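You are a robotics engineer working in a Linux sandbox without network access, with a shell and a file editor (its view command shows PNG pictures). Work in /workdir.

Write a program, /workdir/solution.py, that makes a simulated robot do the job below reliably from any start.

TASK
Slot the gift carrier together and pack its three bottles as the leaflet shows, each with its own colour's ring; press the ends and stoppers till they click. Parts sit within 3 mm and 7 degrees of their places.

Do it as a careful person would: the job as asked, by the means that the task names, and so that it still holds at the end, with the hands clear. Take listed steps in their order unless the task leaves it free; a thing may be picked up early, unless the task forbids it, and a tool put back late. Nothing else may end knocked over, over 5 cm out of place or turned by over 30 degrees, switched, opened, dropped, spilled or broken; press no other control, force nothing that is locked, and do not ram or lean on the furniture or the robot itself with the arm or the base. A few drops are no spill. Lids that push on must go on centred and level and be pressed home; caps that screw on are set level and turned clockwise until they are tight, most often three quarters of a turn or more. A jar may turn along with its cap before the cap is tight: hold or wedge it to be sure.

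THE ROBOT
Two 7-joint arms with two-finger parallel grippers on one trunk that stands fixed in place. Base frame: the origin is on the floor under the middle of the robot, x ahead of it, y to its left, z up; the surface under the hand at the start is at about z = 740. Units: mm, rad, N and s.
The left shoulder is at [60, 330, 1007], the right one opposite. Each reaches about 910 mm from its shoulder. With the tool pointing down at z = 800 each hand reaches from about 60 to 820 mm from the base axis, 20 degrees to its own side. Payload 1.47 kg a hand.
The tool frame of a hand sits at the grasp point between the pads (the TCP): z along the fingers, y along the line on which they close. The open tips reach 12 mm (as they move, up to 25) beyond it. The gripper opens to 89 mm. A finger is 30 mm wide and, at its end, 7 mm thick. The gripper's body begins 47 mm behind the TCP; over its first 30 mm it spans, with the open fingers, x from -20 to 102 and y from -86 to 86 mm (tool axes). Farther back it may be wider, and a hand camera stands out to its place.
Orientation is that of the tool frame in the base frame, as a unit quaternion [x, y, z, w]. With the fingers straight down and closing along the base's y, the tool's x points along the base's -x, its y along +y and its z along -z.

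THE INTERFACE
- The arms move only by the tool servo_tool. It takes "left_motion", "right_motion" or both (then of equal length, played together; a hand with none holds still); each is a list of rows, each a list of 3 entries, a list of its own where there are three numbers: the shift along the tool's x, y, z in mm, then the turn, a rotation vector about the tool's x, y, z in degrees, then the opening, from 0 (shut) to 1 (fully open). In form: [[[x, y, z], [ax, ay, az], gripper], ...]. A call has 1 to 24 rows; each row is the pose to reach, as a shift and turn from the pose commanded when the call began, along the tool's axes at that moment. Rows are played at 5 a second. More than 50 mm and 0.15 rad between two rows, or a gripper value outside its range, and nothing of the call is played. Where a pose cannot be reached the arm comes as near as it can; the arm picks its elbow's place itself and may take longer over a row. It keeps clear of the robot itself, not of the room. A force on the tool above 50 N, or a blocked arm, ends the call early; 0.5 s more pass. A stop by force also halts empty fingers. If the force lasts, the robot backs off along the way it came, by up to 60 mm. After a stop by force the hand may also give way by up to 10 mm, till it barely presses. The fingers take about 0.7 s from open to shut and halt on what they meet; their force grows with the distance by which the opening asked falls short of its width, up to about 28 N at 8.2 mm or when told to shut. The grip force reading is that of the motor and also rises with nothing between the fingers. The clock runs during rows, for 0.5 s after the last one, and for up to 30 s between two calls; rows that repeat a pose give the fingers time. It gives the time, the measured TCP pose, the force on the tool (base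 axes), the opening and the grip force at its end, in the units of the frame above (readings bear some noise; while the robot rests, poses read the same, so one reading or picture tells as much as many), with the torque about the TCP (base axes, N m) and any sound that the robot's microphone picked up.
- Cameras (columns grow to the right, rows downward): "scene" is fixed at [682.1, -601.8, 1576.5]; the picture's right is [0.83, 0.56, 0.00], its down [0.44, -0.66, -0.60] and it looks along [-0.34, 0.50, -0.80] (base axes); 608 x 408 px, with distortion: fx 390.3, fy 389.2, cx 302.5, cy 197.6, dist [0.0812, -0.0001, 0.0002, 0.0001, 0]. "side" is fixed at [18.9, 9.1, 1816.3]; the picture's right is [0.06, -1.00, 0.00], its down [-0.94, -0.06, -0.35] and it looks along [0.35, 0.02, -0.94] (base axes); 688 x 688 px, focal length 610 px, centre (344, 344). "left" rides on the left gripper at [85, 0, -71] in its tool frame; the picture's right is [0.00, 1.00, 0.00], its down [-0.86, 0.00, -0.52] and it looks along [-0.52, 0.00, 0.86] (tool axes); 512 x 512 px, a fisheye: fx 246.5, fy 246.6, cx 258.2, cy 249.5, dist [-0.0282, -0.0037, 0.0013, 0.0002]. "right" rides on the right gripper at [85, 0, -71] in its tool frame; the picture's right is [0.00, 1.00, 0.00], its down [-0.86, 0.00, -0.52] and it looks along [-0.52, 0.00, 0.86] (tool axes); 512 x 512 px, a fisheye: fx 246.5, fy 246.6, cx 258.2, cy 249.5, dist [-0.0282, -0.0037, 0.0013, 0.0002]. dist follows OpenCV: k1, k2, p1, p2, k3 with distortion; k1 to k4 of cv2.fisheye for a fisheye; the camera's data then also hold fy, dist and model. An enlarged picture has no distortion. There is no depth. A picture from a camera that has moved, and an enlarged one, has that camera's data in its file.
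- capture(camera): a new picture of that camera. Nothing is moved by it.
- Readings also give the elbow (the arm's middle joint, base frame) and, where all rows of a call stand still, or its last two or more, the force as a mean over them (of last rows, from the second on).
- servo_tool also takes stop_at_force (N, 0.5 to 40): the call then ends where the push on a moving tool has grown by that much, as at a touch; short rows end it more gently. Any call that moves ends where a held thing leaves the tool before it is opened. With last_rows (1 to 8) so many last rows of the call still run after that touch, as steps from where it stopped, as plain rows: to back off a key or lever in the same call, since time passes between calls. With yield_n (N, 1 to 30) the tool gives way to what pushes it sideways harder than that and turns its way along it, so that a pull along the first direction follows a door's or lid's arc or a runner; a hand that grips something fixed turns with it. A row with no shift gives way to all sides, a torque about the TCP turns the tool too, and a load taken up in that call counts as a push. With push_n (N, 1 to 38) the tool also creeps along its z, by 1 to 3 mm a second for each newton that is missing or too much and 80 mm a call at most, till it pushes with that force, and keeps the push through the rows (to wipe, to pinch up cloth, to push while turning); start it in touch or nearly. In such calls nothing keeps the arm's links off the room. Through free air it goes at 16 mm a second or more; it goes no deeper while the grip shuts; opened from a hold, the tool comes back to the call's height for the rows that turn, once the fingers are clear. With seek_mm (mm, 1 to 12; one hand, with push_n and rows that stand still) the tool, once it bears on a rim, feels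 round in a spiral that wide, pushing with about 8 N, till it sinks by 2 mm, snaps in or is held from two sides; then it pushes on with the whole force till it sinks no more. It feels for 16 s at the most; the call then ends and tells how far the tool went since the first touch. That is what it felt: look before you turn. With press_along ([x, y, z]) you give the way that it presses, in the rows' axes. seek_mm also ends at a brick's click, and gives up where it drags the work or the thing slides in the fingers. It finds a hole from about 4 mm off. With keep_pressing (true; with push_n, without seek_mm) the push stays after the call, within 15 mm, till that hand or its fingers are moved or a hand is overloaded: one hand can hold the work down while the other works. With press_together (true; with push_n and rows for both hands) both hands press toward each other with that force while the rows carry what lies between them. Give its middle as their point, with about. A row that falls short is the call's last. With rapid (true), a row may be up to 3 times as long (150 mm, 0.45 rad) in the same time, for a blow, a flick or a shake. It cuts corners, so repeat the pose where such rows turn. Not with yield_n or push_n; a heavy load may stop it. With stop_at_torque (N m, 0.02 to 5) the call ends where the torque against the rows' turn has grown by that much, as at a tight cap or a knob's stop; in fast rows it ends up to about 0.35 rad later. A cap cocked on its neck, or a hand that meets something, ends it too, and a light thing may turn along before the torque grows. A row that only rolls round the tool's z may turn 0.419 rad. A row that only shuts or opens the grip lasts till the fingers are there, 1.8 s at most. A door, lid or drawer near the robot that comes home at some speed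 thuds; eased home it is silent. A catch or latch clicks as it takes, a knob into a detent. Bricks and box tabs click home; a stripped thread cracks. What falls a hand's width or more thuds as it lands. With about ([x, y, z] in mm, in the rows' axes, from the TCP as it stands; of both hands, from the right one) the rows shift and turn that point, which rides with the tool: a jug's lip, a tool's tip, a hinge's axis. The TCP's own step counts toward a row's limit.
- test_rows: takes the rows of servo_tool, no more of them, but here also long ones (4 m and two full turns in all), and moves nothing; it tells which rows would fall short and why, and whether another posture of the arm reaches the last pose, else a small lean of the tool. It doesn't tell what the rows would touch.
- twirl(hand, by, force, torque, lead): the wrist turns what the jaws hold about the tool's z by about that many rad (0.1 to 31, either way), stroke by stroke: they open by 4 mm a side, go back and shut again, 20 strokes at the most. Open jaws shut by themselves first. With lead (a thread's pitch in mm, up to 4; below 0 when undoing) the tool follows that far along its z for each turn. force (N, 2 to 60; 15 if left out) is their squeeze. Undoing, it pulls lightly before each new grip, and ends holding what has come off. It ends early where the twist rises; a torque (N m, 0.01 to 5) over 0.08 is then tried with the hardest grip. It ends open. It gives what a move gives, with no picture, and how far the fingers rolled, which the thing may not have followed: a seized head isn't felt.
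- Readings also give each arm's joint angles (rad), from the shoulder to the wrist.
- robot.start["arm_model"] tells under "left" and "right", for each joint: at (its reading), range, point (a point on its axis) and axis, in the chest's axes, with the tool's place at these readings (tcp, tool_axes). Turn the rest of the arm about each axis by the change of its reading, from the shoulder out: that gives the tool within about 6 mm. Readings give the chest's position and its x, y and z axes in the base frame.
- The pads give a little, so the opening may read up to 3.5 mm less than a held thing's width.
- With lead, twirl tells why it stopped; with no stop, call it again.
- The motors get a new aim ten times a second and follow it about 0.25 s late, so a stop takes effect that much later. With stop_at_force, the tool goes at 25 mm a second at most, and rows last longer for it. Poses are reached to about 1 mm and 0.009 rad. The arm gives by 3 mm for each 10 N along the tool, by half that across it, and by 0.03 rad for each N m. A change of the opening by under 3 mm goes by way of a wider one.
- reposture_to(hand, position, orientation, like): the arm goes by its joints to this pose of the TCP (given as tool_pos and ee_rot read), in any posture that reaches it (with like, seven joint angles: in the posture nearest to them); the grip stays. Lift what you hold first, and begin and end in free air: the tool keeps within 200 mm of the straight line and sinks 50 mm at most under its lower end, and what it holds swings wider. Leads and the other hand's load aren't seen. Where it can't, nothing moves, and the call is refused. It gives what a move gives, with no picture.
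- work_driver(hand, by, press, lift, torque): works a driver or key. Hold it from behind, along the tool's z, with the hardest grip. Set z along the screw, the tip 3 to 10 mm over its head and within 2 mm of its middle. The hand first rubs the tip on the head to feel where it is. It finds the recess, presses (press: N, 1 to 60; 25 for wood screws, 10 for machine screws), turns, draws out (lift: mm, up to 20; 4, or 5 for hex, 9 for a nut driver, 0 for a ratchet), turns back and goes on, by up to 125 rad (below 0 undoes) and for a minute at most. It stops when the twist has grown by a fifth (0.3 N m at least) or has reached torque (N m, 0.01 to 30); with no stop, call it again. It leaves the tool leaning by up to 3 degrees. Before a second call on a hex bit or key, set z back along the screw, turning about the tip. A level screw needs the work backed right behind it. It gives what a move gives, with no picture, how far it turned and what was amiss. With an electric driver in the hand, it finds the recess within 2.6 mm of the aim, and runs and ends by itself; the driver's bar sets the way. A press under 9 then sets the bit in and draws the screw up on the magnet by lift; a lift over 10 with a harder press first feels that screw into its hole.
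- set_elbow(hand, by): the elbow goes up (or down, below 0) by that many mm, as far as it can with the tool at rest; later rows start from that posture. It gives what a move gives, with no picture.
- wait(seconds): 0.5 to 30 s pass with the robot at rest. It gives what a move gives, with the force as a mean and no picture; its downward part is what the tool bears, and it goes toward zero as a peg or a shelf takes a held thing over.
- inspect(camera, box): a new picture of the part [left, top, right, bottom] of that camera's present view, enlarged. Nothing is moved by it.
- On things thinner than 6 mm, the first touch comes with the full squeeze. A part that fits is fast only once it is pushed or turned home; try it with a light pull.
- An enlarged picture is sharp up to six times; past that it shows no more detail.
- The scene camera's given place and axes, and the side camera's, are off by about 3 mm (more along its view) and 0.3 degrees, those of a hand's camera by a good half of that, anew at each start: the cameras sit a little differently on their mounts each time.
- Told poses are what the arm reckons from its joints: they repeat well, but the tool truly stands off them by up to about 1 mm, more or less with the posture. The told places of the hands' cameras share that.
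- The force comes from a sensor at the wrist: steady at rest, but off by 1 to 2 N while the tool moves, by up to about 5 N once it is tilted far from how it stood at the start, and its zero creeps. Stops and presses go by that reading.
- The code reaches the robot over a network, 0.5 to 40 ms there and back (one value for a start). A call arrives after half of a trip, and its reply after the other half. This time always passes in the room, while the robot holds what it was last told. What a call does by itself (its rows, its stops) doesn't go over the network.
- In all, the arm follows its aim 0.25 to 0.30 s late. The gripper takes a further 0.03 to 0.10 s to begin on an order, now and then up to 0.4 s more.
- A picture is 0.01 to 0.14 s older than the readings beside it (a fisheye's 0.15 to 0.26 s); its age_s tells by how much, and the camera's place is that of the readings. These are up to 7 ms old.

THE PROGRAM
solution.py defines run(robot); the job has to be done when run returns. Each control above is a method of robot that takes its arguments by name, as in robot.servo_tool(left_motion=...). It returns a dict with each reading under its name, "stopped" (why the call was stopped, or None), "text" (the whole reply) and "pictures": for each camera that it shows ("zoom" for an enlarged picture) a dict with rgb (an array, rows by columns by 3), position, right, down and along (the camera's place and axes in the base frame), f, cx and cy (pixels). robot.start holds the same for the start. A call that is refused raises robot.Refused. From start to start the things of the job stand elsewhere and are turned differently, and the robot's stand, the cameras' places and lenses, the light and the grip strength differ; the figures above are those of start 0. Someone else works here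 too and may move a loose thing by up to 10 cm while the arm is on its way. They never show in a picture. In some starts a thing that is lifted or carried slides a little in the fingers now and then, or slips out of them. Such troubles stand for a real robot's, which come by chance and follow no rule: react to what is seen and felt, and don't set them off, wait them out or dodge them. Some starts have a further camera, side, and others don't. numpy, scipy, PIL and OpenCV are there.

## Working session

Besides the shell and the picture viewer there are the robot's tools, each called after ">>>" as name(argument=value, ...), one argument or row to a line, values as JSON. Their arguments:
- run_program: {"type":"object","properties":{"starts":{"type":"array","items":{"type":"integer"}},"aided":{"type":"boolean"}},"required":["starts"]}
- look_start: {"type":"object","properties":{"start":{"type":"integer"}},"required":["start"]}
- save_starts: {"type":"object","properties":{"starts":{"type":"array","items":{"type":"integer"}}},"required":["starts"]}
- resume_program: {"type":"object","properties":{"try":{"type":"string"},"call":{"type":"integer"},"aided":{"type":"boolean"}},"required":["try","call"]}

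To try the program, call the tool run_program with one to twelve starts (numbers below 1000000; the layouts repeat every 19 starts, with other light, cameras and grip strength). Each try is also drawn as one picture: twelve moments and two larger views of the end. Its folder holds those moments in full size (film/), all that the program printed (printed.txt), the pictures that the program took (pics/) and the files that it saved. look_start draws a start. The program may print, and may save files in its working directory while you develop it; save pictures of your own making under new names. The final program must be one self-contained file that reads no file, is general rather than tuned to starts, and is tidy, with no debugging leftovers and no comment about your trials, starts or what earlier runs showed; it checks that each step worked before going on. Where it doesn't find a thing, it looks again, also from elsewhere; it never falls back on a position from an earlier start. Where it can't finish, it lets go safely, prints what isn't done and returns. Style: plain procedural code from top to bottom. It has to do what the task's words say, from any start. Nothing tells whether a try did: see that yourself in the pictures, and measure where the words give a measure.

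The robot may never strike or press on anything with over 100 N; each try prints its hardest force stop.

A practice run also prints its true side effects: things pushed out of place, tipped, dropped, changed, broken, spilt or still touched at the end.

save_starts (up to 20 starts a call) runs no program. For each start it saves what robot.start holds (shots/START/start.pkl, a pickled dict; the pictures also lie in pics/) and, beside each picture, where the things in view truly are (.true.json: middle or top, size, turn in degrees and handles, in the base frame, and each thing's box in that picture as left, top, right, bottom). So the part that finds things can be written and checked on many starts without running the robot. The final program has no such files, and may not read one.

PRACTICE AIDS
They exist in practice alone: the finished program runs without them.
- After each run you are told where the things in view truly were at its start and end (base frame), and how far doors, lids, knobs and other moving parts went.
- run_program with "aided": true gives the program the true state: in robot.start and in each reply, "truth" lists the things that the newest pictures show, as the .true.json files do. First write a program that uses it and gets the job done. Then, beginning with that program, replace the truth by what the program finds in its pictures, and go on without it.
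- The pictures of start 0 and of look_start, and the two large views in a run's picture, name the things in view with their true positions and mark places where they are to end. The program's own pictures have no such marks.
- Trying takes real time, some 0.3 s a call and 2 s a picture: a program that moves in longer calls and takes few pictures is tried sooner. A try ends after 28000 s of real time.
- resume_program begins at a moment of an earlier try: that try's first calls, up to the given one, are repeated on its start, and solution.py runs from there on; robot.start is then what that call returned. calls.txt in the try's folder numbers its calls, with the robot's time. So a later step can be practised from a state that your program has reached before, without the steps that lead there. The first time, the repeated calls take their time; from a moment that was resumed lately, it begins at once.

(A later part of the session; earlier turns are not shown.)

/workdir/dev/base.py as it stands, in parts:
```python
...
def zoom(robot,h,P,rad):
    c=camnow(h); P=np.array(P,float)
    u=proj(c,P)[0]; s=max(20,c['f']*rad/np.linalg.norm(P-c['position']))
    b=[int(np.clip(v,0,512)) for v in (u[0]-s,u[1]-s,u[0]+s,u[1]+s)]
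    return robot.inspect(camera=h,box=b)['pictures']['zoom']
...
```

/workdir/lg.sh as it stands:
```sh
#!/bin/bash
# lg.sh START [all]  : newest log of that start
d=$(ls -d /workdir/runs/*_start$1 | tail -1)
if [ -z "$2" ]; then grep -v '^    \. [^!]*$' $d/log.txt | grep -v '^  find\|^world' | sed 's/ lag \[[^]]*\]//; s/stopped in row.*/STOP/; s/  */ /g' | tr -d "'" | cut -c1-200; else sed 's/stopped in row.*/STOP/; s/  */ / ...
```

View /workdir/runs/038_start145/film.png

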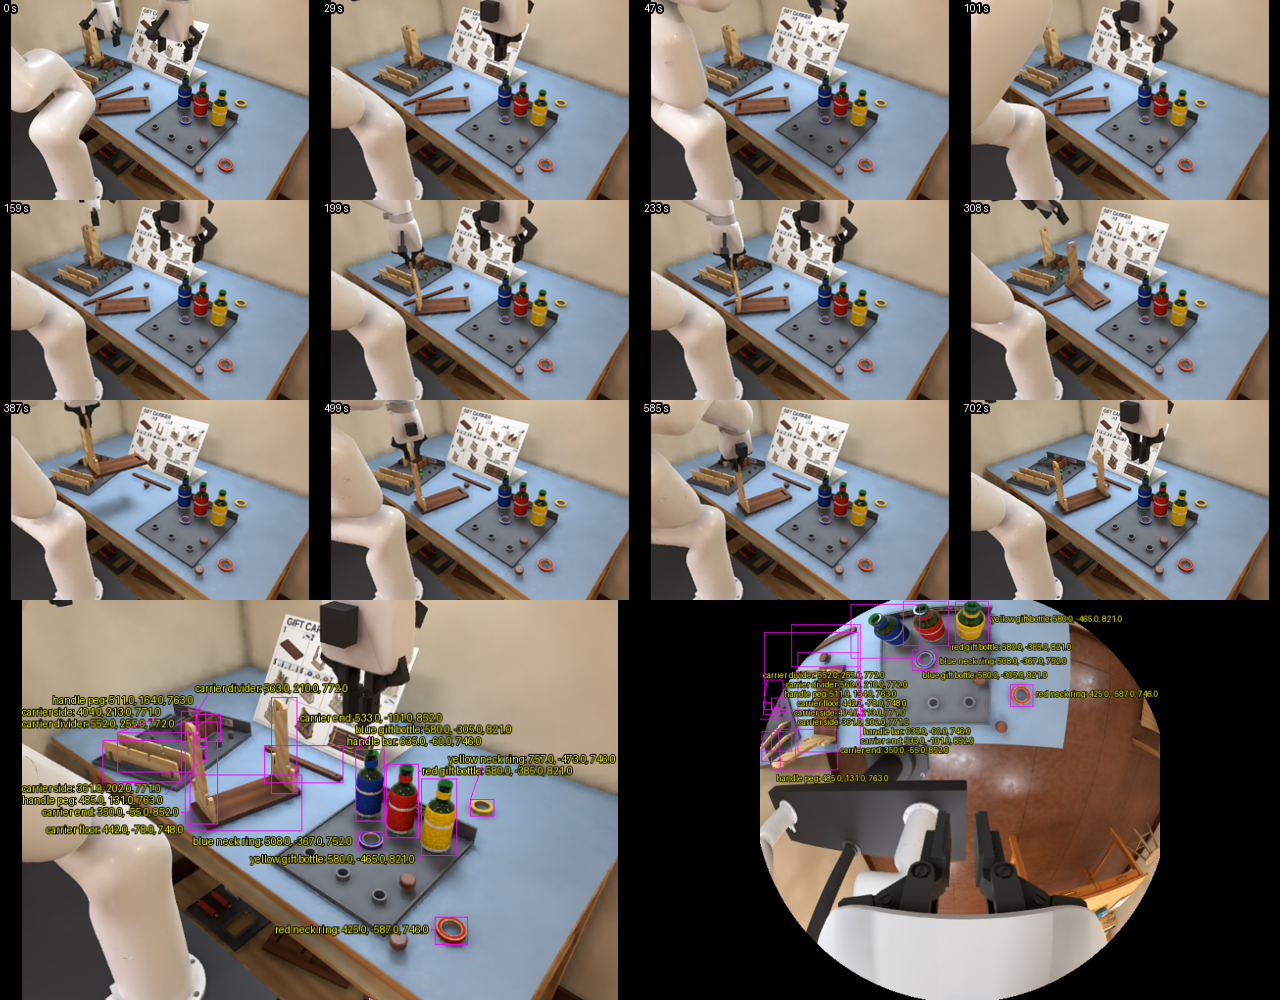

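```bash
cd /workdir && sed -n '/^# -* taking and letting go/,$p' src/f_work.py | grep -v '#dev$'
```

```text
# ---------------------------------------------------------------- taking and letting go

def height_over_tips(thing, tool, width):
    tips = carry(tool, [(x, 0, finger_reach(width)) for x in (-8, 8)])
    return outline_of(thing)[:, 2].max() - tips[:, 2].min()


def let_go(cell, hand, state, aside=np.zeros(3)):
    """Opens the fingers a little and draws them up off the thing."""
    thing = cell["held"][hand]
    cell["held"][hand], thing["state"] = None, state
    set_fingers(cell, hand, thing["width"] + (5.5 if thing["kind"] == "divider" else 7))
    clear = shift(z=height_over_tips(thing, cell["aim"][hand], thing["width"]) + 14) @ cell["aim"][hand]
    move(cell, hand, clear, clear, shift(*aside) @ clear, stride=12.0, rest=0)


def shut_on(cell, thing, plan, above):
    """Lowers the open fingers round the thing and shuts them; True if it is between them, else they go up again."""
    hand, width, pose = plan["hand"], plan["width"], thing["pose"] @ turn(z=plan["turn"])
    goal = pose @ plan["grip"]
    if move(cell, hand, above @ goal, goal, stride=8.0, stop_at_force=7):
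        set_fingers(cell, hand, 0.0)
        if holds_width(cell, hand, width):
            slack = untwist(inverse(goal) @ tool_pose(cell, hand)) * [1, 0, 1, 0, 1, 0]
            cell["held"][hand] = thing
            thing.update(state="held", width=width, grip=plan["grip"] @ twist(slack), rested=pose)
            return True
    set_fingers(cell, hand, plan["opening"])
    move(cell, hand, above @ goal)
    return False


def grasp(cell, thing, plan):
    """Looks at the thing twice on the way down and shuts the fingers on it; True if it is between them."""
    hand, width, hold = plan["hand"], plan["width"], turn(z=plan["turn"]) @ plan["grip"]
    above = shift(*up_of(thing) * (height_over_tips(thing, thing["pose"] @ hold, width) + 16))
    cell["opening"][hand] = plan["opening"]
    if not travel(cell, hand, above @ thing["pose"] @ hold, descend=False):
        return False
    views, there, long = [], True, thing["kind"] == "bar"
    for radius, spread in ((100, 2.5), (35 if thing["kind"] in ROUND else 60, 1.2)):
        if there and (not views or move(cell, hand, above @ thing["pose"] @ hold, rest=2)):
            spot = carry(thing["pose"] @ hold, (0, 0, finger_reach(width)))
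            ends = [spot + above[:3, 3], [*spot[:2], outline_of(thing)[:, 2].min()]]
            views.append(look(cell, hand, outline_of(thing) if long else np.r_[around(spot, radius), ends]))
            there = sight_thing(cell, thing, views, spread)
    if there and len(views) == 2 and measure([thing], views[1:], cell["things"], [0.1] * 6) > 0.45 + 0.3 * long:
        settle(thing, cell["things"], 0.5)
        if shut_on(cell, thing, plan, above):
            return True
    if thing["state"] == "loose":
        find_again(cell, thing)
    return False


def hand_over(cell, thing, plan):
    """The helper takes the fallen thing from above and shows it upright; True once the other hand has it."""
    first, helper, taken = plan["helper"], plan["helper"]["hand"], False
    if not (pick(cell, thing, first) and fly(cell, helper, first["ready"])):
        return False
    if move(cell, helper, first["shown"], rest=3) and still_held(cell, helper):
        in_the_way, rested = new_thing("hand", None, tool_pose(cell, helper)), thing["rested"]
        cell["things"].append(in_the_way)
        thing["state"], cell["parked"][helper] = "shown", True
        taken = grasp(cell, thing, plan)
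        if taken:
            cell["held"][helper] = None
            set_fingers(cell, helper, first["width"] + 9)
            move(cell, helper, cell["aim"][helper] @ shift(z=-70), stride=12.0)
        else:
            park(cell, plan["hand"])
        forget(cell, in_the_way)
        thing.update(state="held", rested=rested)
        cell["parked"][helper] = False
    move(cell, helper, first["ready"])
    if taken:
        park(cell, helper)
    return taken and still_held(cell, plan["hand"])


def pick(cell, thing, plan):
    """Takes the thing up as planned; True if the plan's hand holds it."""
    if "helper" in plan:
        return hand_over(cell, thing, plan)
    if not grasp(cell, thing, plan):
        return False
    move(cell, plan["hand"], shift(*28 * up_of(thing)) @ cell["aim"][plan["hand"]], stride=5.0, stop_at_force=20)
    return still_held(cell, plan["hand"])


def take_from_front(cell, hand, ring):
    """Takes a ring that the other hand holds out toward this one; True if the fingers have it."""
    plan = dict(holds_for("ring")[0], hand=hand, turn=0, opening=cell["opening"][hand])
    pose = cell["aim"][hand] @ inverse(plan["grip"])
    pose[:3, 3] = carry(ring["pose"], 12 * UP)
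    upright = new_thing("ring", ring["colour"], pose)
    forget(cell, ring)
    taken = (sighted(cell, [upright], [look(cell, hand, outline_of(upright))], (2.5, 2.5, 1.5, 0.4, 0.4, 0.05), 0.45)
             and shut_on(cell, upright, plan, shift(*25 * pose[:3, 2])))
    upright["rested"] = ring["rested"]
    cell["things"].append(upright if taken else ring)
    return taken


def turn_over(cell, ring, plan):
    """Passes a ring that lies face down from one hand to the other, front to front, so that its colour is on top."""
    giver, taker = plan["hand"], HANDS[plan["hand"] == "left"]
    giving, taking = plan["swings"][giver], plan["swings"][taker]
    if not (pick(cell, ring, plan) and fly(cell, giver, giving[0])):
        return
    cell["parked"][giver], cell["opening"][taker] = True, 64.0
    if move(cell, giver, *giving, giving[-1] @ shift(z=70)) and travel(cell, taker, taking[0]):
        if move(cell, taker, *taking, rest=3) and still_held(cell, giver) and take_from_front(cell, taker, ring):
            cell["held"][giver] = None
            set_fingers(cell, giver, 60.0)
        move(cell, taker, *taking[::-1], stride=15.0)
    move(cell, giver, *giving[::-1], stride=15.0)
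    cell["parked"][giver] = False
    park(cell, taker if cell["held"][giver] else giver)


# ---------------------------------------------------------------- fitting parts
# For each kind: how far above its seat it meets a rim, the force that seats it, and its mouth.
# A mouth is the play along and across it, the force that counts as a touch, and the depth that shows it is in.

FITS = {"end": (11.0, 16.0, (1.8, 0.6, 4.0, 2.8)), "side": (50.0, 11.0, (2.2, 2.2, 7.0, 6.0)),
        "divider": (40.0, 10.0, (2.2, 2.2, 6.0, 6.0)), "bottle": (69.5, 8.0, (1.8, 1.8, 4.0, 7.0)),
        "ring": (42.0, 3.0, (1.8, 1.8, 3.0, 6.0)), "stopper": (12.0, 16.0, (1.3, 1.3, 4.0, 2.8)),
        "peg": (16.0, 4.0, (1.0, 1.0, 3.0, 2.8))}
CLICKING = ("end", "stopper")


def feel_in(cell, hand, touch, tip, axes, mouth, tries, pushes=1):
    """Tries the likeliest spots for an opening until the tip goes in.

    At the tool pose touch, the tip (tool frame) is believed to be at the opening's rim.
    The axes are two directions across the opening and the way in. A tip that is partly in may get further pushes.
    """
    slack, (force, depth) = np.array(mouth[:2]), mouth[2:]
    offsets = np.stack(np.meshgrid(*[np.arange(-20, 21) / 4] * 2, indexing="ij"), -1)
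    square = (offsets ** 2).sum(2)
    belief = np.exp(-square / 2 / 0.6 ** 2) + 0.04 * np.exp(-square / 2 / 1.8 ** 2)
    middle, early = carry(touch, tip), 0
    for _ in range(tries):
        wanted = offsets.reshape(-1, 2)[gaussian_filter(belief, slack * 3, mode="constant").argmax()]
        move(cell, hand, shift(*np.r_[wanted, -3] @ axes) @ touch, stride=12.0)
        for _ in range(3):
            miss = wanted - axes[:2] @ (carry(tool_pose(cell, hand), tip) - middle)
            if (np.abs(miss) < np.maximum(0.3, slack * 0.4)).all():
                break
            move(cell, hand, shift(*miss @ axes[:2]) @ cell["aim"][hand])
        reached = np.r_[wanted, -3]
        for _ in range(pushes):
            way = shift(*(depth + 2.2 - reached[2]) * axes[2])
            move(cell, hand, way @ cell["aim"][hand], stride=2.0, stop_at_force=force)
            reached = axes @ (carry(tool_pose(cell, hand), tip) - middle)
            if not 1.5 < reached[2] < depth:
                break
        if reached[2] > depth or not still_held(cell, hand):
            return still_held(cell, hand)
        move(cell, hand, shift(*-(reached[2] + 3) * axes[2]) @ cell["aim"][hand], rest=0)
        early += reached[2] < -2.2
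        if early > 1:
            break
        belief *= 1 - 0.9 * np.clip(0.5 + (slack - np.abs(offsets - reached[:2])) / 0.8, 0, 1).prod(2)
    return False


def coax(cell, hand, down, force):
    """Works a part that has caught further in, with a steady push and a little swaying and rocking."""
    aim = cell["aim"][hand]
    poses = [aim @ shift(force / 5 * np.sin(angle), force / 8 * np.cos(angle)) @ turn(y=1.5 * np.sin(angle / 2))
             for angle in np.arange(1, 17) * np.pi / 2]
    play(cell, hand, poses + [aim] * 3, push_n=force, press_along=(down @ aim[:3, :3]).tolist())


def height_over(thing, home):
    return home[:3, 2] @ (thing["pose"] - home)[:3, 3]


def press_home(cell, hand, home, drop):
    """Takes a part that has entered its seat the rest of the way, but for the drop; True once it is there."""
    thing, down = cell["held"][hand], -home[:3, 2]
    kind, force = thing["kind"], FITS[thing["kind"]][1]
    way = height_over(thing, home) + (-drop if drop else 2.5 + force / 3)
    move(cell, hand, shift(*way * down) @ cell["aim"][hand], stride=4.0, stop_at_force=force)
    for force in (10, 14) if kind in ("side", "divider", "bottle") else ():
        if height_over(thing, home) > 2.5 and still_held(cell, hand):
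            coax(cell, hand, down, force)
    return cell["clicked"] or height_over(thing, home) < (1.5 if kind in CLICKING else drop + 2.2 if drop else 9.0)


def fit_part(cell, hand, anchor, seat, drop):
    """Lowers the held part into its seat on the anchor; True once it is time to let go."""
    thing = cell["held"][hand]
    height, _, mouth = FITS[thing["kind"]]
    for lead in (0.0, 0.0, 1.4, -1.4):
        move(cell, hand, anchor["pose"] @ seat @ shift(z=height + 7) @ thing["grip"], stride=15.0, rest=2)
        rim = around(carry(anchor["pose"] @ seat, height * UP), 65 if anchor["kind"] == "floor" else 30)
        view = look(cell, hand, np.r_[rim, outline_of(thing)])
        if not sight_carrier(cell, view, 1.0) and not sight_carrier(cell, look(cell, hand), 3.0):
            break
        if anchor["kind"] == "bottle":
            sighted(cell, [anchor], [view], (0.7, 0.7, 0.4, 0.5, 0.5, 0.05))
        if anchor["kind"] == "bar" and not sighted(cell, [anchor], [view], (1.0, 0.6, 0.5, 0.1, 0.2, 0.3), 0.5):
            break
        sight_held(cell, hand, view)
        home = anchor["pose"] @ seat
        tip, axes = inverse(thing["grip"])[:3, 3], (home[:3, :3] * [1, 1, -1]).T
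        if feel_in(cell, hand, home @ shift(lead, 0, height) @ thing["grip"], tip, axes, mouth, 5):
            if press_home(cell, hand, home, drop):
                return True
            move(cell, hand, shift(z=4) @ cell["aim"][hand])
            way_out = shift(z=height + 7 - height_over(thing, home)) @ cell["aim"][hand]
            if not move(cell, hand, way_out, stride=4.0, stop_at_force=3) and still_held(cell, hand):
                press_home(cell, hand, home, drop)
                return True
        if not still_held(cell, hand):
            break
    return False


def anchor_for(cell, kind, seat):
    """The part on which one of this kind is seated."""
    parts = of_kind(built_parts(cell), {"ring": "bottle", "stopper": "bottle", "peg": "bar"}.get(kind, "floor"))
    return min(parts, key=lambda part: abs(part["seat"][0, 3] - seat[0, 3]))


# ---------------------------------------------------------------- threading the bar
# Held by its middle, the bar goes half-way through the near end and is left to wedge in the hole.
# Then it is taken between the ends, close to its tip, and goes through the far end.

def tipping(home, out, share=1.0):
    """How a bar that sticks out that far turns about the near hole when it is let go."""
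    hole = home @ shift(94.5 * np.sign(out), 0, 6)
    angle = np.interp(abs(out), [30, 31, 70, 92, 97], [0, -4, -5, -6.2, 6.2])
    return hole @ turn(y=share * angle * np.sign(out)) @ inverse(hole)


def feel_for_hole(cell, hand, home, out):
    """Feels the held bar into the hole whose rim its tip meets when it sticks out that far."""
    grip, tail = cell["held"][hand]["grip"], np.sign(out)
    axes = np.array([home[:3, 1], home[:3, 2], -tail * home[:3, 0]])
    tip = carry(inverse(grip), (-120 * tail, 0, 6))
    return feel_in(cell, hand, home @ shift(out) @ grip, tip, axes, (1.8, 0.5, 3.0, 4.5), 8, 4)


def slide_bar(cell, hand, home, out):
    """Slides the held bar along till it sticks out that far; True if it does."""
    bar = cell["held"][hand]
    for _ in range(3):
        to_go = out - sticks_out(bar, home)
        if abs(to_go) > 0.3 and still_held(cell, hand):
            move(cell, hand, shift(*to_go * home[:3, 0]) @ cell["aim"][hand], stride=5.0, stop_at_force=4.5)
    return abs(out - sticks_out(bar, home)) < 2 and still_held(cell, hand)


def start_bar(cell, hand, seat, tail):
    """Looks at the carrier and the held bar, and feels its tip into the near end; True once it is in."""
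    bar, floor = cell["held"][hand], of_kind(cell["things"], "floor")[0]
    for _ in range(3):
        if not fly(cell, hand, floor["pose"] @ seat @ shift(90 * tail, 0, 50) @ bar["grip"]):
            break
        view = look(cell, hand)
        if not sight_carrier(cell, view, 2.5):
            break
        sight_held(cell, hand, view)
        home = floor["pose"] @ seat
        if not fly(cell, hand, home @ shift(BAR_CLEAR * tail) @ bar["grip"]):
            break
        sight_held(cell, hand, look(cell, hand))
        if still_held(cell, hand) and feel_for_hole(cell, hand, home, 219 * tail):
            return True
        if not slide_bar(cell, hand, home, BAR_CLEAR * tail):
            break
    return False


def advance_bar(cell, hand, home):
    """Slides the held bar half-way in, or from there on till it is centred, and lets go of it."""
    bar = cell["held"][hand]
    out = sticks_out(bar, home)
    tail, through = np.sign(out), abs(out) < 25
    if 25 <= abs(out) <= BAR_HALFWAY + 4:
        through = slide_bar(cell, hand, home, 35 * tail) and feel_for_hole(cell, hand, home, 30 * tail)
    slide_bar(cell, hand, home, 0.0 if through else BAR_HALFWAY * tail)
    out = sticks_out(bar, home)
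    if still_held(cell, hand):
        move(cell, hand, tipping(home, out, 0.75) @ cell["aim"][hand], stop_at_force=5)
    let_go(cell, hand, "set")
    bar["pose"] = tipping(home, out) @ home @ shift(out)


def sight_threaded(cell, bar, seat, views, least):
    """Measures how far the bar sticks out of the holes; True if the views show it in them."""
    home, trials = of_kind(cell["things"], "floor")[0]["pose"] @ seat, []
    believed = sticks_out(bar, home)
    for out in believed + np.arange(-30, 31, 6):
        bar["pose"], free = tipping(home, out) @ home @ shift(out), abs(out) > 30
        hole = bar["pose"] @ shift(94.5 * np.sign(out) - out, 0, 6)
        met = measure([bar], views, cell["things"], (2.0, 0.3, 0.3, 0.2, 0.05 + 0.15 * free, 0.1 + 1.5 * free), hole)
        trials.append((met - abs(out - believed) / 400, bar["pose"]))
    met, pose = max(trials, key=lambda trial: trial[0])
    bar["pose"] = pose if met > least else trials[5][1]
    return met > least


def fit_bar(cell, hand, seat, tail):
    """Threads the held bar through both ends; True once it has been let go and is seen to lie centred."""
    bar, floor, above = cell["held"][hand], of_kind(cell["things"], "floor")[0], shift(z=42)
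    if not start_bar(cell, hand, seat, tail):
        return False
    bar["seat"] = seat
    for patience in np.linspace(0.6, 2.0, 7):
        if cell["held"][hand]:
            advance_bar(cell, hand, floor["pose"] @ seat)
        plan = plan_regrip(cell, bar, floor["pose"] @ seat)
        if not plan:
            break
        hand, cell["opening"][plan["hand"]] = plan["hand"], plan["opening"]
        if not travel(cell, hand, above @ bar["pose"] @ plan["grip"]):
            continue
        view = look(cell, hand)
        if not (sight_carrier(cell, view, 1.0) and sight_threaded(cell, bar, seat, [view], 0.78)):
            if sight_threaded(cell, bar, seat, find_carrier(cell) or [view], 0.6):
                continue
            find_again(cell, bar)
            break
        home = floor["pose"] @ seat
        out = sticks_out(bar, home)
        if abs(out) < patience:
            return True
        if shut_on(cell, bar, plan, above):
            move(cell, hand, inverse(tipping(home, out)) @ cell["aim"][hand], stop_at_force=6)
    if cell["held"][hand]:
        advance_bar(cell, hand, floor["pose"] @ seat)
    return False
```

```bash
cd /workdir && ./lg.sh 145 all | awk '/LIFTED end/{f=1} f{print; n++} n>62{exit}' | cut -c1-170; sed -n '1,/^def look_down_at/p' src/e_move.py | grep -v '#dev$'
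```

```text
LIFTED end err [ 1.2 0.8 15.2] 28.1
 . 175 l n24 [ 393.8 -7.7 1114.2] lag [ 0.5 -0. 0.2 0.1 -0.3 0.1] F [-0.4 0.3 -0.7] w 8.7 g 28.0
 . 177 l n5 [ 337.7 -48.7 1114.2] lag [-0.1 0. 0.2 0. -0.2 0.2] F [-0.5 -0.1 -0.9] w 9.2 g 27.7
 see v25 floor 1 met 0.70 share 0.73 (410.4,-110.6,739.9,138.9) [-0.8 -0.5 -0.1 0. 0. -0.2] err [ 0.4 0.4 -0.1]
 . 179 l n7 [338.4 -48.6 979. ] lag [ 0.2 0.5 0.3 0. -0.2 -0. ] F [-0.3 -0.2 -0.5] w 8.7 g 28.5
 . 180 l n4 [338.9 -50. 970.3] lag [ 0.9 -0.8 -8. 0.1 -0.4 -0.1] F [-2.1 0.1 12.8] w 9.2 g 27.8
 see v26 floor 1 met 0.79 share 0.74 (410.3,-111.1,739.9,139.0) [-0.2 0.4 -0. -0. 0. 0.1] err [ 0.3 -0.1 -0.1]
 held v26 end [0.98 0.96 0.94 0.92 0.93] [ 0.1 0.2 -0.1 -0.5 0.3 0.1] err [-1.2 -1.2 16. ] tilt 1
 . 181 l n2 [338.1 -52.6 969. ] lag [ 2.9 -1.6 -10.7 0. 0.1 -0. ] F [-4.1 -0.3 19.9] w 9.2 g 27.8
 . 182 l n2 [339.5 -49.3 968.9] lag [ 2.2 -1.8 -8. 0.2 0.3 0.1] F [-4.3 -0.8 20.3] w 9.2 g 27.6
 . 183 l n2 [339.4 -48.1 968.9] lag [ 1.5 -1.6 -6. 0.2 0.3 0.1] F [-3.5 -1.1 18.3] w 9.2 g 27.6
 . 184 l n2 [339.5 -48.1 968.9] lag [ 1. -2. -4.5 0.2 0.2 0. ] F [-3.4 -0.9 18.3] w 9.2 g 28.0
 . 186 l n6 force=4.0 [339.4 -47.8 966.8] lag [ 0.6 -1.3 -9.2 0.2 0.1 0. ] F [ 0. -0.1 -0.7] w 9.2 g 28.3 ! STOP
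 feel [0. 0.] [ -0.58 0.61 -11.56]
 . 186 l n1 [340.8 -49.1 965.8] lag [ 0.1 -2. -7.5 -0.1 -0.2 0. ] F [-1.3 1.3 11.3] w 8.7 g 27.8
 . 187 l n2 [340.2 -50.1 965.8] lag [-0.4 -1.8 -7.5 0.1 -0.1 -0.1] F [-0.5 1.8 14.3] w 8.7 g 28.0
 . 188 l n2 [338.5 -49. 965.6] lag [-0.6 -1.6 -5.5 0.5 -0.1 -0.1] F [ 0.2 1.4 12.7] w 9.2 g 28.0
 . 189 l n2 [337.6 -48.6 965.9] lag [-0.7 -1.9 -4.4 0.5 -0.1 -0. ] F [ 0.4 1.5 12.9] w 9.2 g 27.9
 . 190 l n2 [336.3 -48.4 965.7] lag [-0.3 -1.5 -3.1 0.6 -0.2 -0. ] F [ 0.7 1.6 12.8] w 8.7 g 28.1
 . 191 l n5 force=4.0 [336.6 -49.1 965.9] lag [ 0.1 -2. -10.5 0.4 -0. -0. ] F [-0.8 0. 0.5] w 8.7 g 28.3 ! STOP
 feel [ 0. -0.25] [ 0.75 0.9 -10.67]
 . 192 l n1 [337.9 -50.3 965.7] lag [ 0. -1.9 -7.4 -0. 0. 0. ] F [-1.4 1.8 11.4] w 8.7 g 27.6
 . 193 l n3 [339.8 -50.2 965.7] lag [-0. -1.3 -3.4 0.2 0.2 0.1] F [-0.9 0.2 8.4] w 8.7 g 28.3
 see v27 floor 1 met 0.67 share 0.73 (410.2,-111.2,739.9,138.9) [-0.1 0.2 -0.1 0. 0. -0.1] err [ 0.2 -0.2 -0.1]
 held v27 end [0.99 0.95 0.94 0.91 0.92] [-0.2 -0. -0.1 0.3 -0.2 -0. ] err [-1.4 -1.3 10.5] tilt 1
 . 194 l n2 [340.3 -50.6 965.7] lag [-0.1 -1.9 -7.6 0.4 -0. -0.1] F [-0.7 1.2 16.3] w 8.7 g 27.7
 . 196 l n2 [338.1 -49.1 965.7] lag [-0.1 -2.1 -5.7 0.8 -0. -0.2] F [ 0.1 0.7 14.6] w 9.2 g 27.9
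 . 196 l n2 [336.4 -47.8 965.5] lag [ 0. -1.8 -4.1 0.7 0. -0.2] F [ 0.3 0.2 14.4] w 8.7 g 27.5
 . 197 l n2 [336.5 -47.6 965.5] lag [ 0.1 -2. -3. 0.6 -0.1 0. ] F [ 0.2 -0.2 14.7] w 8.7 g 27.8
 . 199 l n5 force=4.0 [336.8 -47.7 965.6] lag [ -0.1 -1.9 -10.4 0.5 0.1 0. ] F [-0.8 0.4 0.8] w 8.7 g 27.7 ! STOP
 feel [0. 0.] [ 0.08 1.24 -10.53]
 . 199 l n1 [337.9 -48.9 965.5] lag [ 0.2 -1.8 -7.4 0. -0.1 0. ] F [-1.2 1.6 11.7] w 8.7 g 28.5
 . 200 l n2 [339.8 -50.7 965.7] lag [ 0.3 -1.6 -7.6 0.3 -0.2 -0.3] F [-0.9 1.2 14.9] w 8.7 g 27.9
 . 201 l n2 [337.7 -49.5 965.4] lag [ 0.2 -1.6 -5.4 0.8 -0.2 -0.2] F [-0.1 0.9 13.4] w 9.2 g 27.5
 . 202 l n2 [336.7 -48. 965.3] lag [-0.3 -1.6 -3.9 0.8 -0. -0.1] F [ 0.1 0.2 12.9] w 8.7 g 28.3
 . 203 l n2 [335.5 -48. 965.5] lag [ 0.4 -1.5 -3.1 0.7 -0.1 -0.1] F [ 0.5 0.5 13. ] w 8.7 g 28.3
 . 204 l n6 force=4.0 [336. -48.2 965.6] lag [ 0.1 -1.8 -10.4 0.4 -0. -0.1] F [-0.5 0.5 0.8] w 8.7 g 27.9 ! STOP
 feel [0. 0.] [ 0.45 0.76 -10.53]
 . 205 l n1 [337.3 -48.9 965.4] lag [-0.3 -1.6 -7.3 0.2 -0.1 0. ] F [-1.4 1.6 11.4] w 8.7 g 27.7
 . 206 l n3 [339.8 -49.8 965.3] lag [-0.4 -1. -3.2 0.5 0.1 -0.3] F [-0.3 0.3 8.1] w 8.7 g 28.1
 see v28 floor 1 met 0.68 share 0.72 (410.3,-111.1,739.9,139.0) [ 0. -0.2 -0.1 0. 0. 0.1] err [ 0.3 -0.1 -0.1]
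 held v28 end [1. 0.97 0.95 0.91 0.93] [ 0. 0. -0.1 0.1 0.1 -0. ] err [-0.5 -1.2 10.1]
 . 208 l n2 [339.5 -51.6 965.3] lag [-0.2 -1.9 -7.3 0.3 -0.2 -0. ] F [ 0.2 1.5 15.5] w 8.7 g 28.4
 . 209 l n2 [337.2 -50.3 965.7] lag [-0.4 -1.9 -5.8 0.6 -0.2 -0. ] F [ 0.7 1.3 15.5] w 8.7 g 28.5
 . 210 l n2 [336.7 -49.9 965.6] lag [-0.9 -2.3 -4.3 0.5 -0.1 -0. ] F [ 0.7 0.8 14.8] w 8.7 g 28.1
 . 210 l n2 [335. -49.5 965.2] lag [-0.3 -1.5 -2.8 0.7 -0.2 -0. ] F [ 1.5 0.9 14.5] w 8.7 g 27.6
 . 212 l n6 force=4.0 [335.2 -49.8 965.3] lag [ -0.2 -1.5 -10.2 0.5 -0.1 -0. ] F [-0.3 -0.2 1.3] w 8.7 g 27.8 ! STOP
 feel [0. 0.] [ 0.42 0.94 -10.3 ]
 . 212 l n1 [336.3 -50.9 965.3] lag [ 0.1 -1.7 -7.3 0. -0.1 0. ] F [-0.7 1.7 11.6] w 8.7 g 28.2
 . 214 l n2 [339.1 -51.4 965.3] lag [-0.1 -1.7 -7.3 0.3 0.1 -0. ] F [-0.7 1.2 14.4] w 8.7 g 27.9
 . 214 l n2 [337.9 -49.7 965.3] lag [-0.4 -2.2 -5.4 0.7 0.2 -0. ] F [-0.4 0.3 13.5] w 8.7 g 28.0
 . 216 l n2 [336.2 -48.3 965.1] lag [-0.2 -2. -3.9 0.8 0.1 -0. ] F [ 0.4 0. 13.1] w 8.7 g 27.9
 . 216 l n2 [335.5 -47.6 965.2] lag [-0.2 -1.7 -3. 0.7 0.1 -0. ] F [ 0.5 -0.3 13.2] w 8.7 g 28.1
 . 218 l n6 force=4.0 [334.2 -46.4 964.5] lag [-0.2 0.4 -9.6 0.1 0.2 -0. ] F [-0.4 -0.6 -0.1] w 8.7 g 27.9 ! STOP
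 feel [ 0. -0.25] [ 0.33 -2.87 -9.48]
 . 218 l n1 [335. -47.5 965.3] lag [ 0.3 -1.4 -7.3 -0.5 -0.2 0. ] F [0.1 0.5 9.2] w 8.7 g 27.9
 . 220 l n3 [338.2 -49.7 965. ] lag [ 0.6 0.3 -3. -0.5 0.1 -0.1] F [-0.9 -0.3 6.5] w 8.7 g 28.0
 see v29 floor 1 met 0.69 share 0.76 (410.0,-111.4,739.9,139.0) [ 0.1 0.4 -0.1 0. -0. 0.1] err [-0. -0.4 -0.1]
 held v29 end [1. 0.97 0.96 0.89 0.94] [ 0. 0. 0. 0. 0.1 -0. ] err [-1.4 -0.9 9.8] tilt 1
 . 221 l n2 [339.5 -50.1 965.2] lag [ 0.9 -0.9 -7.1 -0.6 -0. -0.1] F [-1.7 0.1 14.1] w 8.7 g 27.8
 . 222 l n2 [340. -50. 965.1] lag [ 1.3 0. -5.3 -0.5 0.1 -0.1] F [-2.3 -0.4 13.8] w 8.7 g 27.9
 . 223 l n2 [341.1 -50.6 965. ] lag [ 1.6 -0.3 -3.8 -0.6 0.1 0.1] F [-2.7 -0.3 14.4] w 8.7 g 28.0
 . 224 l n2 [341.2 -50.3 965. ] lag [ 1.6 0.4 -2.9 -0.3 0.1 0. ] F [-3.4 -1.3 14.2] w 8.7 g 28.1


# ---------------------------------------------------------------- moving
# The cell is a dict of all that is known: the robot, its last reply, the things and each hand's state.

WIDEST = 88.8


def call(cell, control, **arguments):
    reply = getattr(cell["robot"], control)(**arguments)
    cell["reply"].update(reply)
    return reply


def tool_pose(cell, hand):
    pose = shift(*cell["reply"][hand + "_tool_pos"])
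    pose[:3, :3] = Rotation.from_quat(cell["reply"][hand + "_ee_rot"]).as_matrix()
    return pose


def grip_width(cell, hand):
    return cell["reply"][hand + "_grip_width"]


def holds_width(cell, hand, width):
    return -3.8 < grip_width(cell, hand) - width < 2.5


def still_held(cell, hand):
    return holds_width(cell, hand, cell["held"][hand]["width"])


def follow_hand(cell, hand):
    held = cell["held"][hand]
    if held:
        held["pose"] = tool_pose(cell, hand) @ inverse(held["grip"])


def play(cell, hand, poses, **limits):
    """Sends the poses as rows; True if the tool got to the last one."""
    opening = float(np.clip(cell["opening"][hand] / WIDEST, 0, 1))
    for first in range(0, len(poses), 24):
        back, batch = inverse(cell["aim"][hand]), poses[first:first + 24]
        rows = [[six[:3].tolist(), six[3:].tolist(), opening] for six in (untwist(back @ pose) for pose in batch)]
        reply = call(cell, "servo_tool", **{hand + "_motion": rows}, **limits)
        cell["clicked"] |= "snap" in reply["text"] or "click" in reply["text"]
        follow_hand(cell, hand)
        lag = untwist(inverse(batch[-1]) @ tool_pose(cell, hand))
        if reply["stopped"] or "push_n" in limits or np.linalg.norm(lag[:3]) > 12 or np.linalg.norm(lag[3:]) > 4:
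            cell["aim"][hand] = tool_pose(cell, hand)
            return False
        at_rest = first + 24 >= len(poses) and not limits
        cell["aim"][hand] = batch[-1] @ twist(0.25 * at_rest * lag)
    return True


def along_path(start, waypoints, stride):
    """Evenly spaced poses from the start through the waypoints."""
    corners = [start] + list(waypoints)
    steps = [untwist(inverse(first) @ second) for first, second in zip(corners, corners[1:])]
    marks = np.cumsum([0] + [max(np.linalg.norm(step[:3]) / stride, np.linalg.norm(step[3:]) / 7.5, 1e-6)
                             for step in steps])
    poses = []
    for mark in np.linspace(0, marks[-1], int(marks[-1]) + 2)[1:]:
        index = min(np.searchsorted(marks, mark), len(steps)) - 1
        poses.append(corners[index] @ twist(steps[index] * (mark - marks[index]) / (marks[index + 1] - marks[index])))
    return poses


def move(cell, hand, *waypoints, stride=25.0, rest=1, **limits):
    poses = along_path(cell["aim"][hand], waypoints, stride)
    return play(cell, hand, poses + poses[-1:] * rest, **limits)


def set_fingers(cell, hand, opening):
    cell["opening"][hand] = opening
    play(cell, hand, [cell["aim"][hand]] * 4)


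def riding_points(cell, hand):
    held = cell["held"][hand]
    if held:
        return loaded_points(held)
    return hand_points(round(grip_width(cell, hand) / 10) * 10.0, round(cell["opening"][hand] / 10) * 10.0)[::2]


def raise_elbow(cell, hand):
    sag = arm_joints(hand, tool_pose(cell, hand))[1][2] - cell["reply"][hand + "_elbow"][2]
    if sag > 15:
        call(cell, "set_elbow", hand=hand, by=float(sag))


def fly(cell, hand, goal, descend=True):
    """Takes the hand up, over everything and down to the goal; True if it got there."""
    maps = room_maps(cell)
    for _ in range(2):
        roll = OUTWARD[hand] * np.degrees(cell["reply"][hand + "_joint angles"][6])
        poses = route(maps, hand, cell["aim"][hand], goal, riding_points(cell, hand), roll)
        if not poses:
            return False
        rise = along_path(cell["aim"][hand], poses[:1], 35.0)
        if poses[0][2, 3] > cell["aim"][hand][2, 3] + 3:
            rise += rise[-1:]
        over = along_path(poses[0], poses[1:], 40.0)
        there = poses[-1][2, 3] < goal[2, 3] + 5
        if play(cell, hand, rise + over + [goal if there else poses[-1]] * 2):
            raise_elbow(cell, hand)
            return there or not descend or move(cell, hand, goal, rest=2)
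        if cell["held"][hand] and not still_held(cell, hand):
            break
        raise_elbow(cell, hand)
    return False


def park(cell, hand):
    aside = min(cell["table"][3] - 215, 430) if hand == "left" else -450
    if not cell["parked"][hand]:
        cell["parked"][hand] = fly(cell, hand, tool_over((340, aside, 1130), 0))


def travel(cell, hand, goal, descend=True):
    park(cell, HANDS[hand == "left"])
    cell["parked"][hand] = False
    return fly(cell, hand, goal, descend)


# ---------------------------------------------------------------- looking

MOUNT = shift(85, 0, -71.2) @ turn(y=-31.17) @ turn(z=90)
WIDE_BOX = [116, 110, 396, 390]


def view_of(cell, hand, picture):
    tool = tool_pose(cell, hand)
    view = {"rgb": picture["rgb"].astype(np.float32), "hand": hand, "tool": tool, "pose": tool @ cell["mount"][hand],
            "focal": np.array([picture["f"], picture.get("fy", picture["f"])]), "table": cell["tint"].get(hand),
            "centre": np.array([picture["cx"], picture["cy"]]), "dist": picture.get("dist", [0, 0]),
            "model": picture.get("model"), "clear": np.ones(picture["rgb"].shape[:2], bool)}
    gripper = np.delete(hand_solids(grip_width(cell, hand)), [3, 4, 5], 0)
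    return mask_out(view, gripper, tool, 0.3 if hand in cell["trued"] else 2.5)


def look(cell, hand, points=None):
    """An enlarged picture from the hand's camera: of the points, or else of all before it."""
    box_ = WIDE_BOX
    if points is not None:
        lens = dict(cell["lens"][hand], pose=tool_pose(cell, hand) @ cell["mount"][hand])
        pixels = np.clip(project(lens, points), 60, 450)
        middle, half = (pixels.min(0) + pixels.max(0)) / 2, np.clip(np.ptp(pixels, axis=0).max() / 2 + 10, 45, 150)
        middle = np.clip(middle, 60 + half, 450 - half)
        box_ = [int(value) for value in (*(middle - half), *(middle + half))]
    return view_of(cell, hand, call(cell, "inspect", camera=hand, box=box_)["pictures"]["zoom"])


def around(point, radius):
    return point + radius * np.r_[np.eye(3)[:2], -np.eye(3)[:2]]


def outline_of(thing):
    return carry(thing["pose"], LOADS[thing["kind"]])


def look_down_at(cell, x, y, heading=0.0):
```

```bash
cd /workdir && for s in 140 153; do echo "=== $s"; ./lg.sh $s | grep -n "" | tail -22 | cut -c1-200; done; echo === 155; ./lg.sh 155 | grep -n "" | awk '/STEP red ring/{f=1} f' | head -42 | cut -c1-200
```

```text
=== 140
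69:STEP dark divider [31.25 0. ] left tilt 0 at [ 0. 0. 24.] turn 0 open 22.0 drop 0.0 cost 5.1 807
70: see v55 divider 1 met 1.01 share 0.98 (662.5,250.2,745.5,-7.4) [-0.7 -0.9 0.1 0. 0. -0.1] err [-0.5 0.2 -0.5]
71: see v56 divider 1 met 1.02 share 0.99 (662.5,250.3,745.6,-7.4) [-0.1 0. 0.1 0. 0. 0. ] err [-0.6 0.3 -0.4]
72: . 438 l n16 [596.5 61. 998.5] F [-0.1 -0.5 -2.7] w 0.0 g 22.4 ! heard: thud STOP
73: see v59 peg 1 met 0.71 share 0.87 (718.3,6.3,741.6) [-0.3 1.4 1.4 -0. 0. 0. ] err [0.3 1.3 1.1]
74: see v59 divider 1 met 0.11 share 0.00 (663.3,249.5,751.1,-7.5) [ 1. -0.6 5.5 0. 0. -0.1] err [ -5.7 -46.5 5.1]
75: see v59 divider 1 met 0.15 share 0.64 (570.7,47.7,773.6,-0.1) [ 0.6 0.7 -0.1 -0.1 -0. 0.1] err [-65.3 -83.3 38.6] tilt 40
76:FOUND divider [(644.0,146.6,741.9,-28.9,L39.2)err [0.1 1.2 1.1] tilt 40] truth [([669.0, 296.0, 772.0], -97.0, 0), ([636.0, 131.0, 761.0], -119.0, 40)]
77: CARRIER [0.85 0.85 0.61 0.63 0.18 0.11 0.11] (570.3,16.3,740.0,89.8)
78:STEP dark divider [31.25 0. ] left tilt 0 at [ 0. 0. 24.] turn 0 open 22.0 drop 0.0 cost 4.8 872
79: see v62 divider 1 met 0.98 share 0.98 (668.6,295.8,745.8,-7.3) [-0. -1.1 0.2 0. 0. -0.1] err [-0.4 -0.2 -0.2]
80: see v63 divider 1 met 1.01 share 0.98 (668.5,295.8,745.9,-7.3) [-0.1 0.1 0.1 0. 0. 0. ] err [-0.5 -0.2 -0.1]
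81: see v65 floor 5 met 0.91 share 1.00 (570.4,16.0,739.7,89.8) [-0.2 -0.1 -0.3 0. 0. 0. ] err [ 0.4 1. -0.3]
82: see v66 floor 5 met 0.92 share 1.00 (569.8,15.7,740.0,89.8) [-0.3 0.6 0.1 0. 0. -0. ] err [-0.2 0.7 -0. ]
83: held v66 divider [1.09 1.03 0.77 1. 1.02] [-0.3 0. -0.2 0. -0. 0. ] err [ 0.1 0.3 -0.6]
84: feel [0. 0.] [ 0.57 -0.19 8.24]
85: . 506 l n11 force=10.0 [570.8 47.3 823.2] F [-0.6 0. 1.4] w 6.1 g 27.3 ! STOP
86: home? 0.6 False
87: CHECK True
88: see v67 floor 6 met 0.93 share 1.00 (569.9,16.3,739.9,89.7) [ 0.6 -0. -0.1 0.1 0. -0.1] err [-0.1 0.3 -0.1]
89: see v67 divider 1 met 0.97 share 0.90 (570.1,47.6,773.3,-0.3) [ 0. 0.1 -0.1 0. 0. -0. ] err [-0.9 0.6 -0.7]
90:END 952.4696652889252
=== 153
56: see v48 side 1 met 0.95 share 1.00 (579.9,108.4,763.9,-86.3) [ 0.2 0.2 -0.1 0.1 0. -0. ] err [ 0.8 -0.6 -0.1]
57:STEP dark divider [31.25 0. ] left tilt 0 at [ 0. 0. 24.] turn 0 open 22.0 drop 0.0 cost 4.8 689
58: see v49 divider 1 met 1.00 share 0.97 (626.1,353.3,745.9,0.0) [-0.8 -0.4 -0. 0. -0. -0.3] err [ 1.1 0.3 -0.1]
59: see v50 divider 1 met 1.00 share 0.98 (625.9,353.4,745.9,0.2) [-0.1 0.1 0. 0. 0. 0.2] err [ 0.9 0.4 -0.1]
60: . 347 l n17 [572.2 150.5 992.5] F [-0.5 -1.5 -1.7] w 0.0 g 23.1 ! heard: thud STOP
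61: see v53 divider 1 met 0.12 share 0.00 (624.9,356.3,751.6,0.1) [-1. 2.8 5.7 -0.1 0. -0.1] err [ -0.1 -42.7 5.6]
62: see v53 divider 1 met 0.13 share 0.64 (545.3,139.2,771.9,3.9) [-1.4 1.6 -2. -0.1 -0.1 0.2] err [ -51.8 -109.7 47.9] tilt 76
63:FOUND divider [(601.1,223.1,746.7,-174.3,L84.0)err [ 1.5 -0.2 -0.6] tilt 76] truth [([625.0, 399.0, 772.0], -90.0, 0), ([597.0, 249.0, 750.0], -90.0, 76)]
64: CARRIER [0.81 0.81 0.59 0.53 0.41 0.12 0.16] (549.2,106.6,740.1,93.7)
65:STEP dark divider [31.25 0. ] left tilt 0 at [ 0. 0. 24.] turn 0 open 22.0 drop 0.0 cost 4.6 762
66: see v56 divider 1 met 0.97 share 0.95 (625.9,399.5,745.8,-0.1) [-0.8 -0.3 0.1 0. -0. -0.2] err [ 0.9 0.5 -0.2]
67: see v57 divider 1 met 1.00 share 0.97 (625.8,399.6,746.0,0.1) [-0.1 0. 0.2 0. 0. 0.2] err [ 0.7 0.5 -0. ]
68: see v59 floor 5 met 0.90 share 1.00 (549.3,106.6,740.2,93.7) [ 0. -0.2 0.2 0. 0. 0. ] err [ 1.3 -0.4 0.2]
69: see v60 floor 5 met 0.92 share 1.00 (549.0,106.1,740.5,93.7) [-0.5 0.4 0.4 0.1 -0. -0.1] err [ 1. -0.9 0.5]
70: held v60 divider [1.07 1.02 0.74 0.99 1. ] [-0.2 0.2 -0.2 -0.1 -0. 0.1] err [ 0.4 -0.6 -0. ]
71: feel [0. 0.] [0.14 0.33 8.53]
72: . 418 l n11 force=10.0 [547.6 137.9 823.6] F [-0.6 0.2 0.7] w 5.9 g 27.0 ! STOP
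73: home? 0.2 False
74: CHECK True
75: see v61 floor 6 met 0.92 share 1.00 (548.6,107.9,740.2,93.6) [ 1.8 0.2 -0.1 0.1 0. -0. ] err [ 0.6 -1.1 0.2]
76: see v61 divider 1 met 0.88 share 0.74 (546.8,139.0,773.6,3.6) [ 0.1 -0.1 -0.1 -0. 0. 0. ] err [ 0.8 -0.9 -0.4]
77:END 849.1509826183319
=== 155
131:STEP red ring [62.4 0. ] right tilt 14 at [7. 0. 5.] turn 90 open 62.0 drop 5.0 cost 11.0 1122
132: elbow right 41 [94.9, -376.1, 1299.0]
133: see v114 ring 1 met 0.96 share 1.00 (500.4,-277.2,747.0) [-0.6 0.7 0.5 -0. 0. -0. ] err [0.4 0.8 1. ]
134: see v115 ring 1 met 0.93 share 1.00 (500.5,-277.3,747.2) [ 0.1 -0.1 0.2 -0. -0. 0. ] err [0.5 0.7 1.2]
135: elbow right 18 [242.9, -167.1, 1175.0]
136: see v117 floor 10 met 0.85 share 0.81 (590.9,75.3,740.4,88.4) [ 0.1 -0.8 0.5 0.1 0. 0.3] err [ 0.9 -0.7 0.4]
137: see v118 floor 10 met 0.86 share 1.00 (590.5,75.3,739.9,88.5) [ 0. 0.4 -0.3 -0. 0.1 0.1] err [ 0.5 -0.7 -0.1]
138: see v118 bottle 1 met 0.00 share 0.00 (592.1,137.7,755.7) [-0. -0. -0. -0. -0. 0.] err [-0.9 -0.2 -0.3]
139: held v118 ring [0.98 0.91 0.5 0.88 0.9 ] [-0.1 0.1 -0.2 -0. -0. -0. ] err [0.1 0.3 1.3]
140: feel [0. 0.] [ 0.05 -0.33 8.37]
141: home? 4.7 False
142: CHECK False
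143: see v119 floor 11 met 0.83 share 1.00 (590.9,76.1,740.2,88.5) [ 0.8 -0.4 0.3 0. 0. -0. ] err [0.9 0.1 0.2]
144: elbow right 32 [-66.0, -386.1, 1270.9]
145:FOUND ring [] truth [([591.0, 137.0, 870.0], -53.0, 4), ([725.0, 168.0, 746.0], 27.0, 0), ([595.0, -209.0, 752.0], -84.0, 0)]
146: elbow right 32 [-65.9, -387.0, 1271.1]
147: elbow right 16 [3.0, -407.2, 1289.0]
148: elbow right 31 [-14.0, -360.2, 1293.8]
149:FOUND ring [] truth [([591.0, 137.0, 870.0], -53.0, 4), ([725.0, 168.0, 746.0], 27.0, 0), ([595.0, -209.0, 752.0], -84.0, 0)]
150: elbow right 19 [-65.2, -387.9, 1271.2]
151:FOUND ring [] truth [([591.0, 137.0, 870.0], -53.0, 4), ([725.0, 168.0, 746.0], 27.0, 0), ([595.0, -209.0, 752.0], -84.0, 0)]
152: elbow right 32 [-66.0, -388.1, 1270.0]
153: elbow left 17 [-64.9, 356.0, 1276.0]
154:FOUND ring [] truth [([591.0, 137.0, 870.0], -53.0, 4), ([725.0, 168.0, 746.0], 27.0, 0), ([595.0, -209.0, 752.0], -84.0, 0)]
155: elbow right 32 [-66.1, -383.0, 1272.1]
156: elbow right 16 [-1.1, -397.0, 1291.1]
157: elbow right 30 [-11.9, -355.8, 1295.0]
158:FOUND ring [] truth [([591.0, 137.0, 870.0], -53.0, 4), ([725.0, 168.0, 746.0], 27.0, 0), ([595.0, -209.0, 752.0], -84.0, 0)]
159: elbow right 19 [-65.9, -388.2, 1271.1]
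160:FOUND ring [] truth [([591.0, 137.0, 870.0], -53.0, 4), ([725.0, 168.0, 746.0], 27.0, 0), ([595.0, -209.0, 752.0], -84.0, 0)]
161: elbow right 29 [-65.9, -392.1, 1269.0]
162:END 1326.5077764987946
```

```bash
cd /workdir && python3 - <<'E'
import glob
from PIL import Image, ImageDraw
def last(run, k): return sorted(glob.glob(f'runs/{run}/pics/*zoom.png'))[k]
import os
ps=[last('038_start140',-9),last('038_start140',-8),last('038_start153',-9),last('038_start153',-8)]
fs=sorted(glob.glob('runs/038_start155/pics/*zoom.png'))
ps+=fs[-8:]
im=Image.new('RGB',(1600,1200))
for k,p in enumerate(ps):
    a=Image.open(p).convert('RGB'); a.thumbnail((400,400)); ImageDraw.Draw(a).text((4,4),p[5:],fill=(255,0,255)); im.paste(a,(400*(k%4),400*(k//4)))
im.save('v/a.png')
E
./lg.sh 155 all | grep -n "FOUND\|^  find\|world" | head -24 | cut -c1-260
```

```text
63:FOUND ring [] truth [([500.0, -278.0, 752.0], -53.0, 0), ([725.0, 168.0, 746.0], 27.0, 0), ([595.0, -209.0, 752.0], -84.0, 0)]
72:FOUND ring [] truth [([500.0, -278.0, 752.0], -53.0, 0), ([725.0, 168.0, 746.0], 27.0, 0), ([595.0, -209.0, 752.0], -84.0, 0)]
81:FOUND ring [] truth [([500.0, -278.0, 752.0], -53.0, 0), ([725.0, 168.0, 746.0], 27.0, 0), ([595.0, -209.0, 752.0], -84.0, 0)]
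82:world [(leaflet, (802.6,65.5,744.3,-2.9,L60.3)), (parts tray, (600.4,366.5,739.8,-1.4)), (end, (681.2,464.9,745.9,-1.6)), (end, (679.8,416.9,746.0,-1.5)), (divider, (678.3,368.7,745.9,-1.5)), (divider, (677.0,322.4,746.0
238:FOUND ring [] truth [([500.0, -278.0, 752.0], -53.0, 0), ([725.0, 168.0, 746.0], 27.0, 0), ([595.0, -209.0, 752.0], -84.0, 0)]
245:FOUND ring [] truth [([500.0, -278.0, 752.0], -53.0, 0), ([725.0, 168.0, 746.0], 27.0, 0), ([595.0, -209.0, 752.0], -84.0, 0)]
255:FOUND ring [] truth [([500.0, -278.0, 752.0], -53.0, 0), ([725.0, 168.0, 746.0], 27.0, 0), ([595.0, -209.0, 752.0], -84.0, 0)]
264:FOUND ring [] truth [([500.0, -278.0, 752.0], -53.0, 0), ([725.0, 168.0, 746.0], 27.0, 0), ([595.0, -209.0, 752.0], -84.0, 0)]
412:FOUND ring [] truth [([591.0, 137.0, 870.0], -53.0, 4), ([725.0, 168.0, 746.0], 27.0, 0), ([595.0, -209.0, 752.0], -84.0, 0)]
424:FOUND ring [] truth [([591.0, 137.0, 870.0], -53.0, 4), ([725.0, 168.0, 746.0], 27.0, 0), ([595.0, -209.0, 752.0], -84.0, 0)]
434:FOUND ring [] truth [([591.0, 137.0, 870.0], -53.0, 4), ([725.0, 168.0, 746.0], 27.0, 0), ([595.0, -209.0, 752.0], -84.0, 0)]
444:FOUND ring [] truth [([591.0, 137.0, 870.0], -53.0, 4), ([725.0, 168.0, 746.0], 27.0, 0), ([595.0, -209.0, 752.0], -84.0, 0)]
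456:FOUND ring [] truth [([591.0, 137.0, 870.0], -53.0, 4), ([725.0, 168.0, 746.0], 27.0, 0), ([595.0, -209.0, 752.0], -84.0, 0)]
466:FOUND ring [] truth [([591.0, 137.0, 870.0], -53.0, 4), ([725.0, 168.0, 746.0], 27.0, 0), ([595.0, -209.0, 752.0], -84.0, 0)]
```

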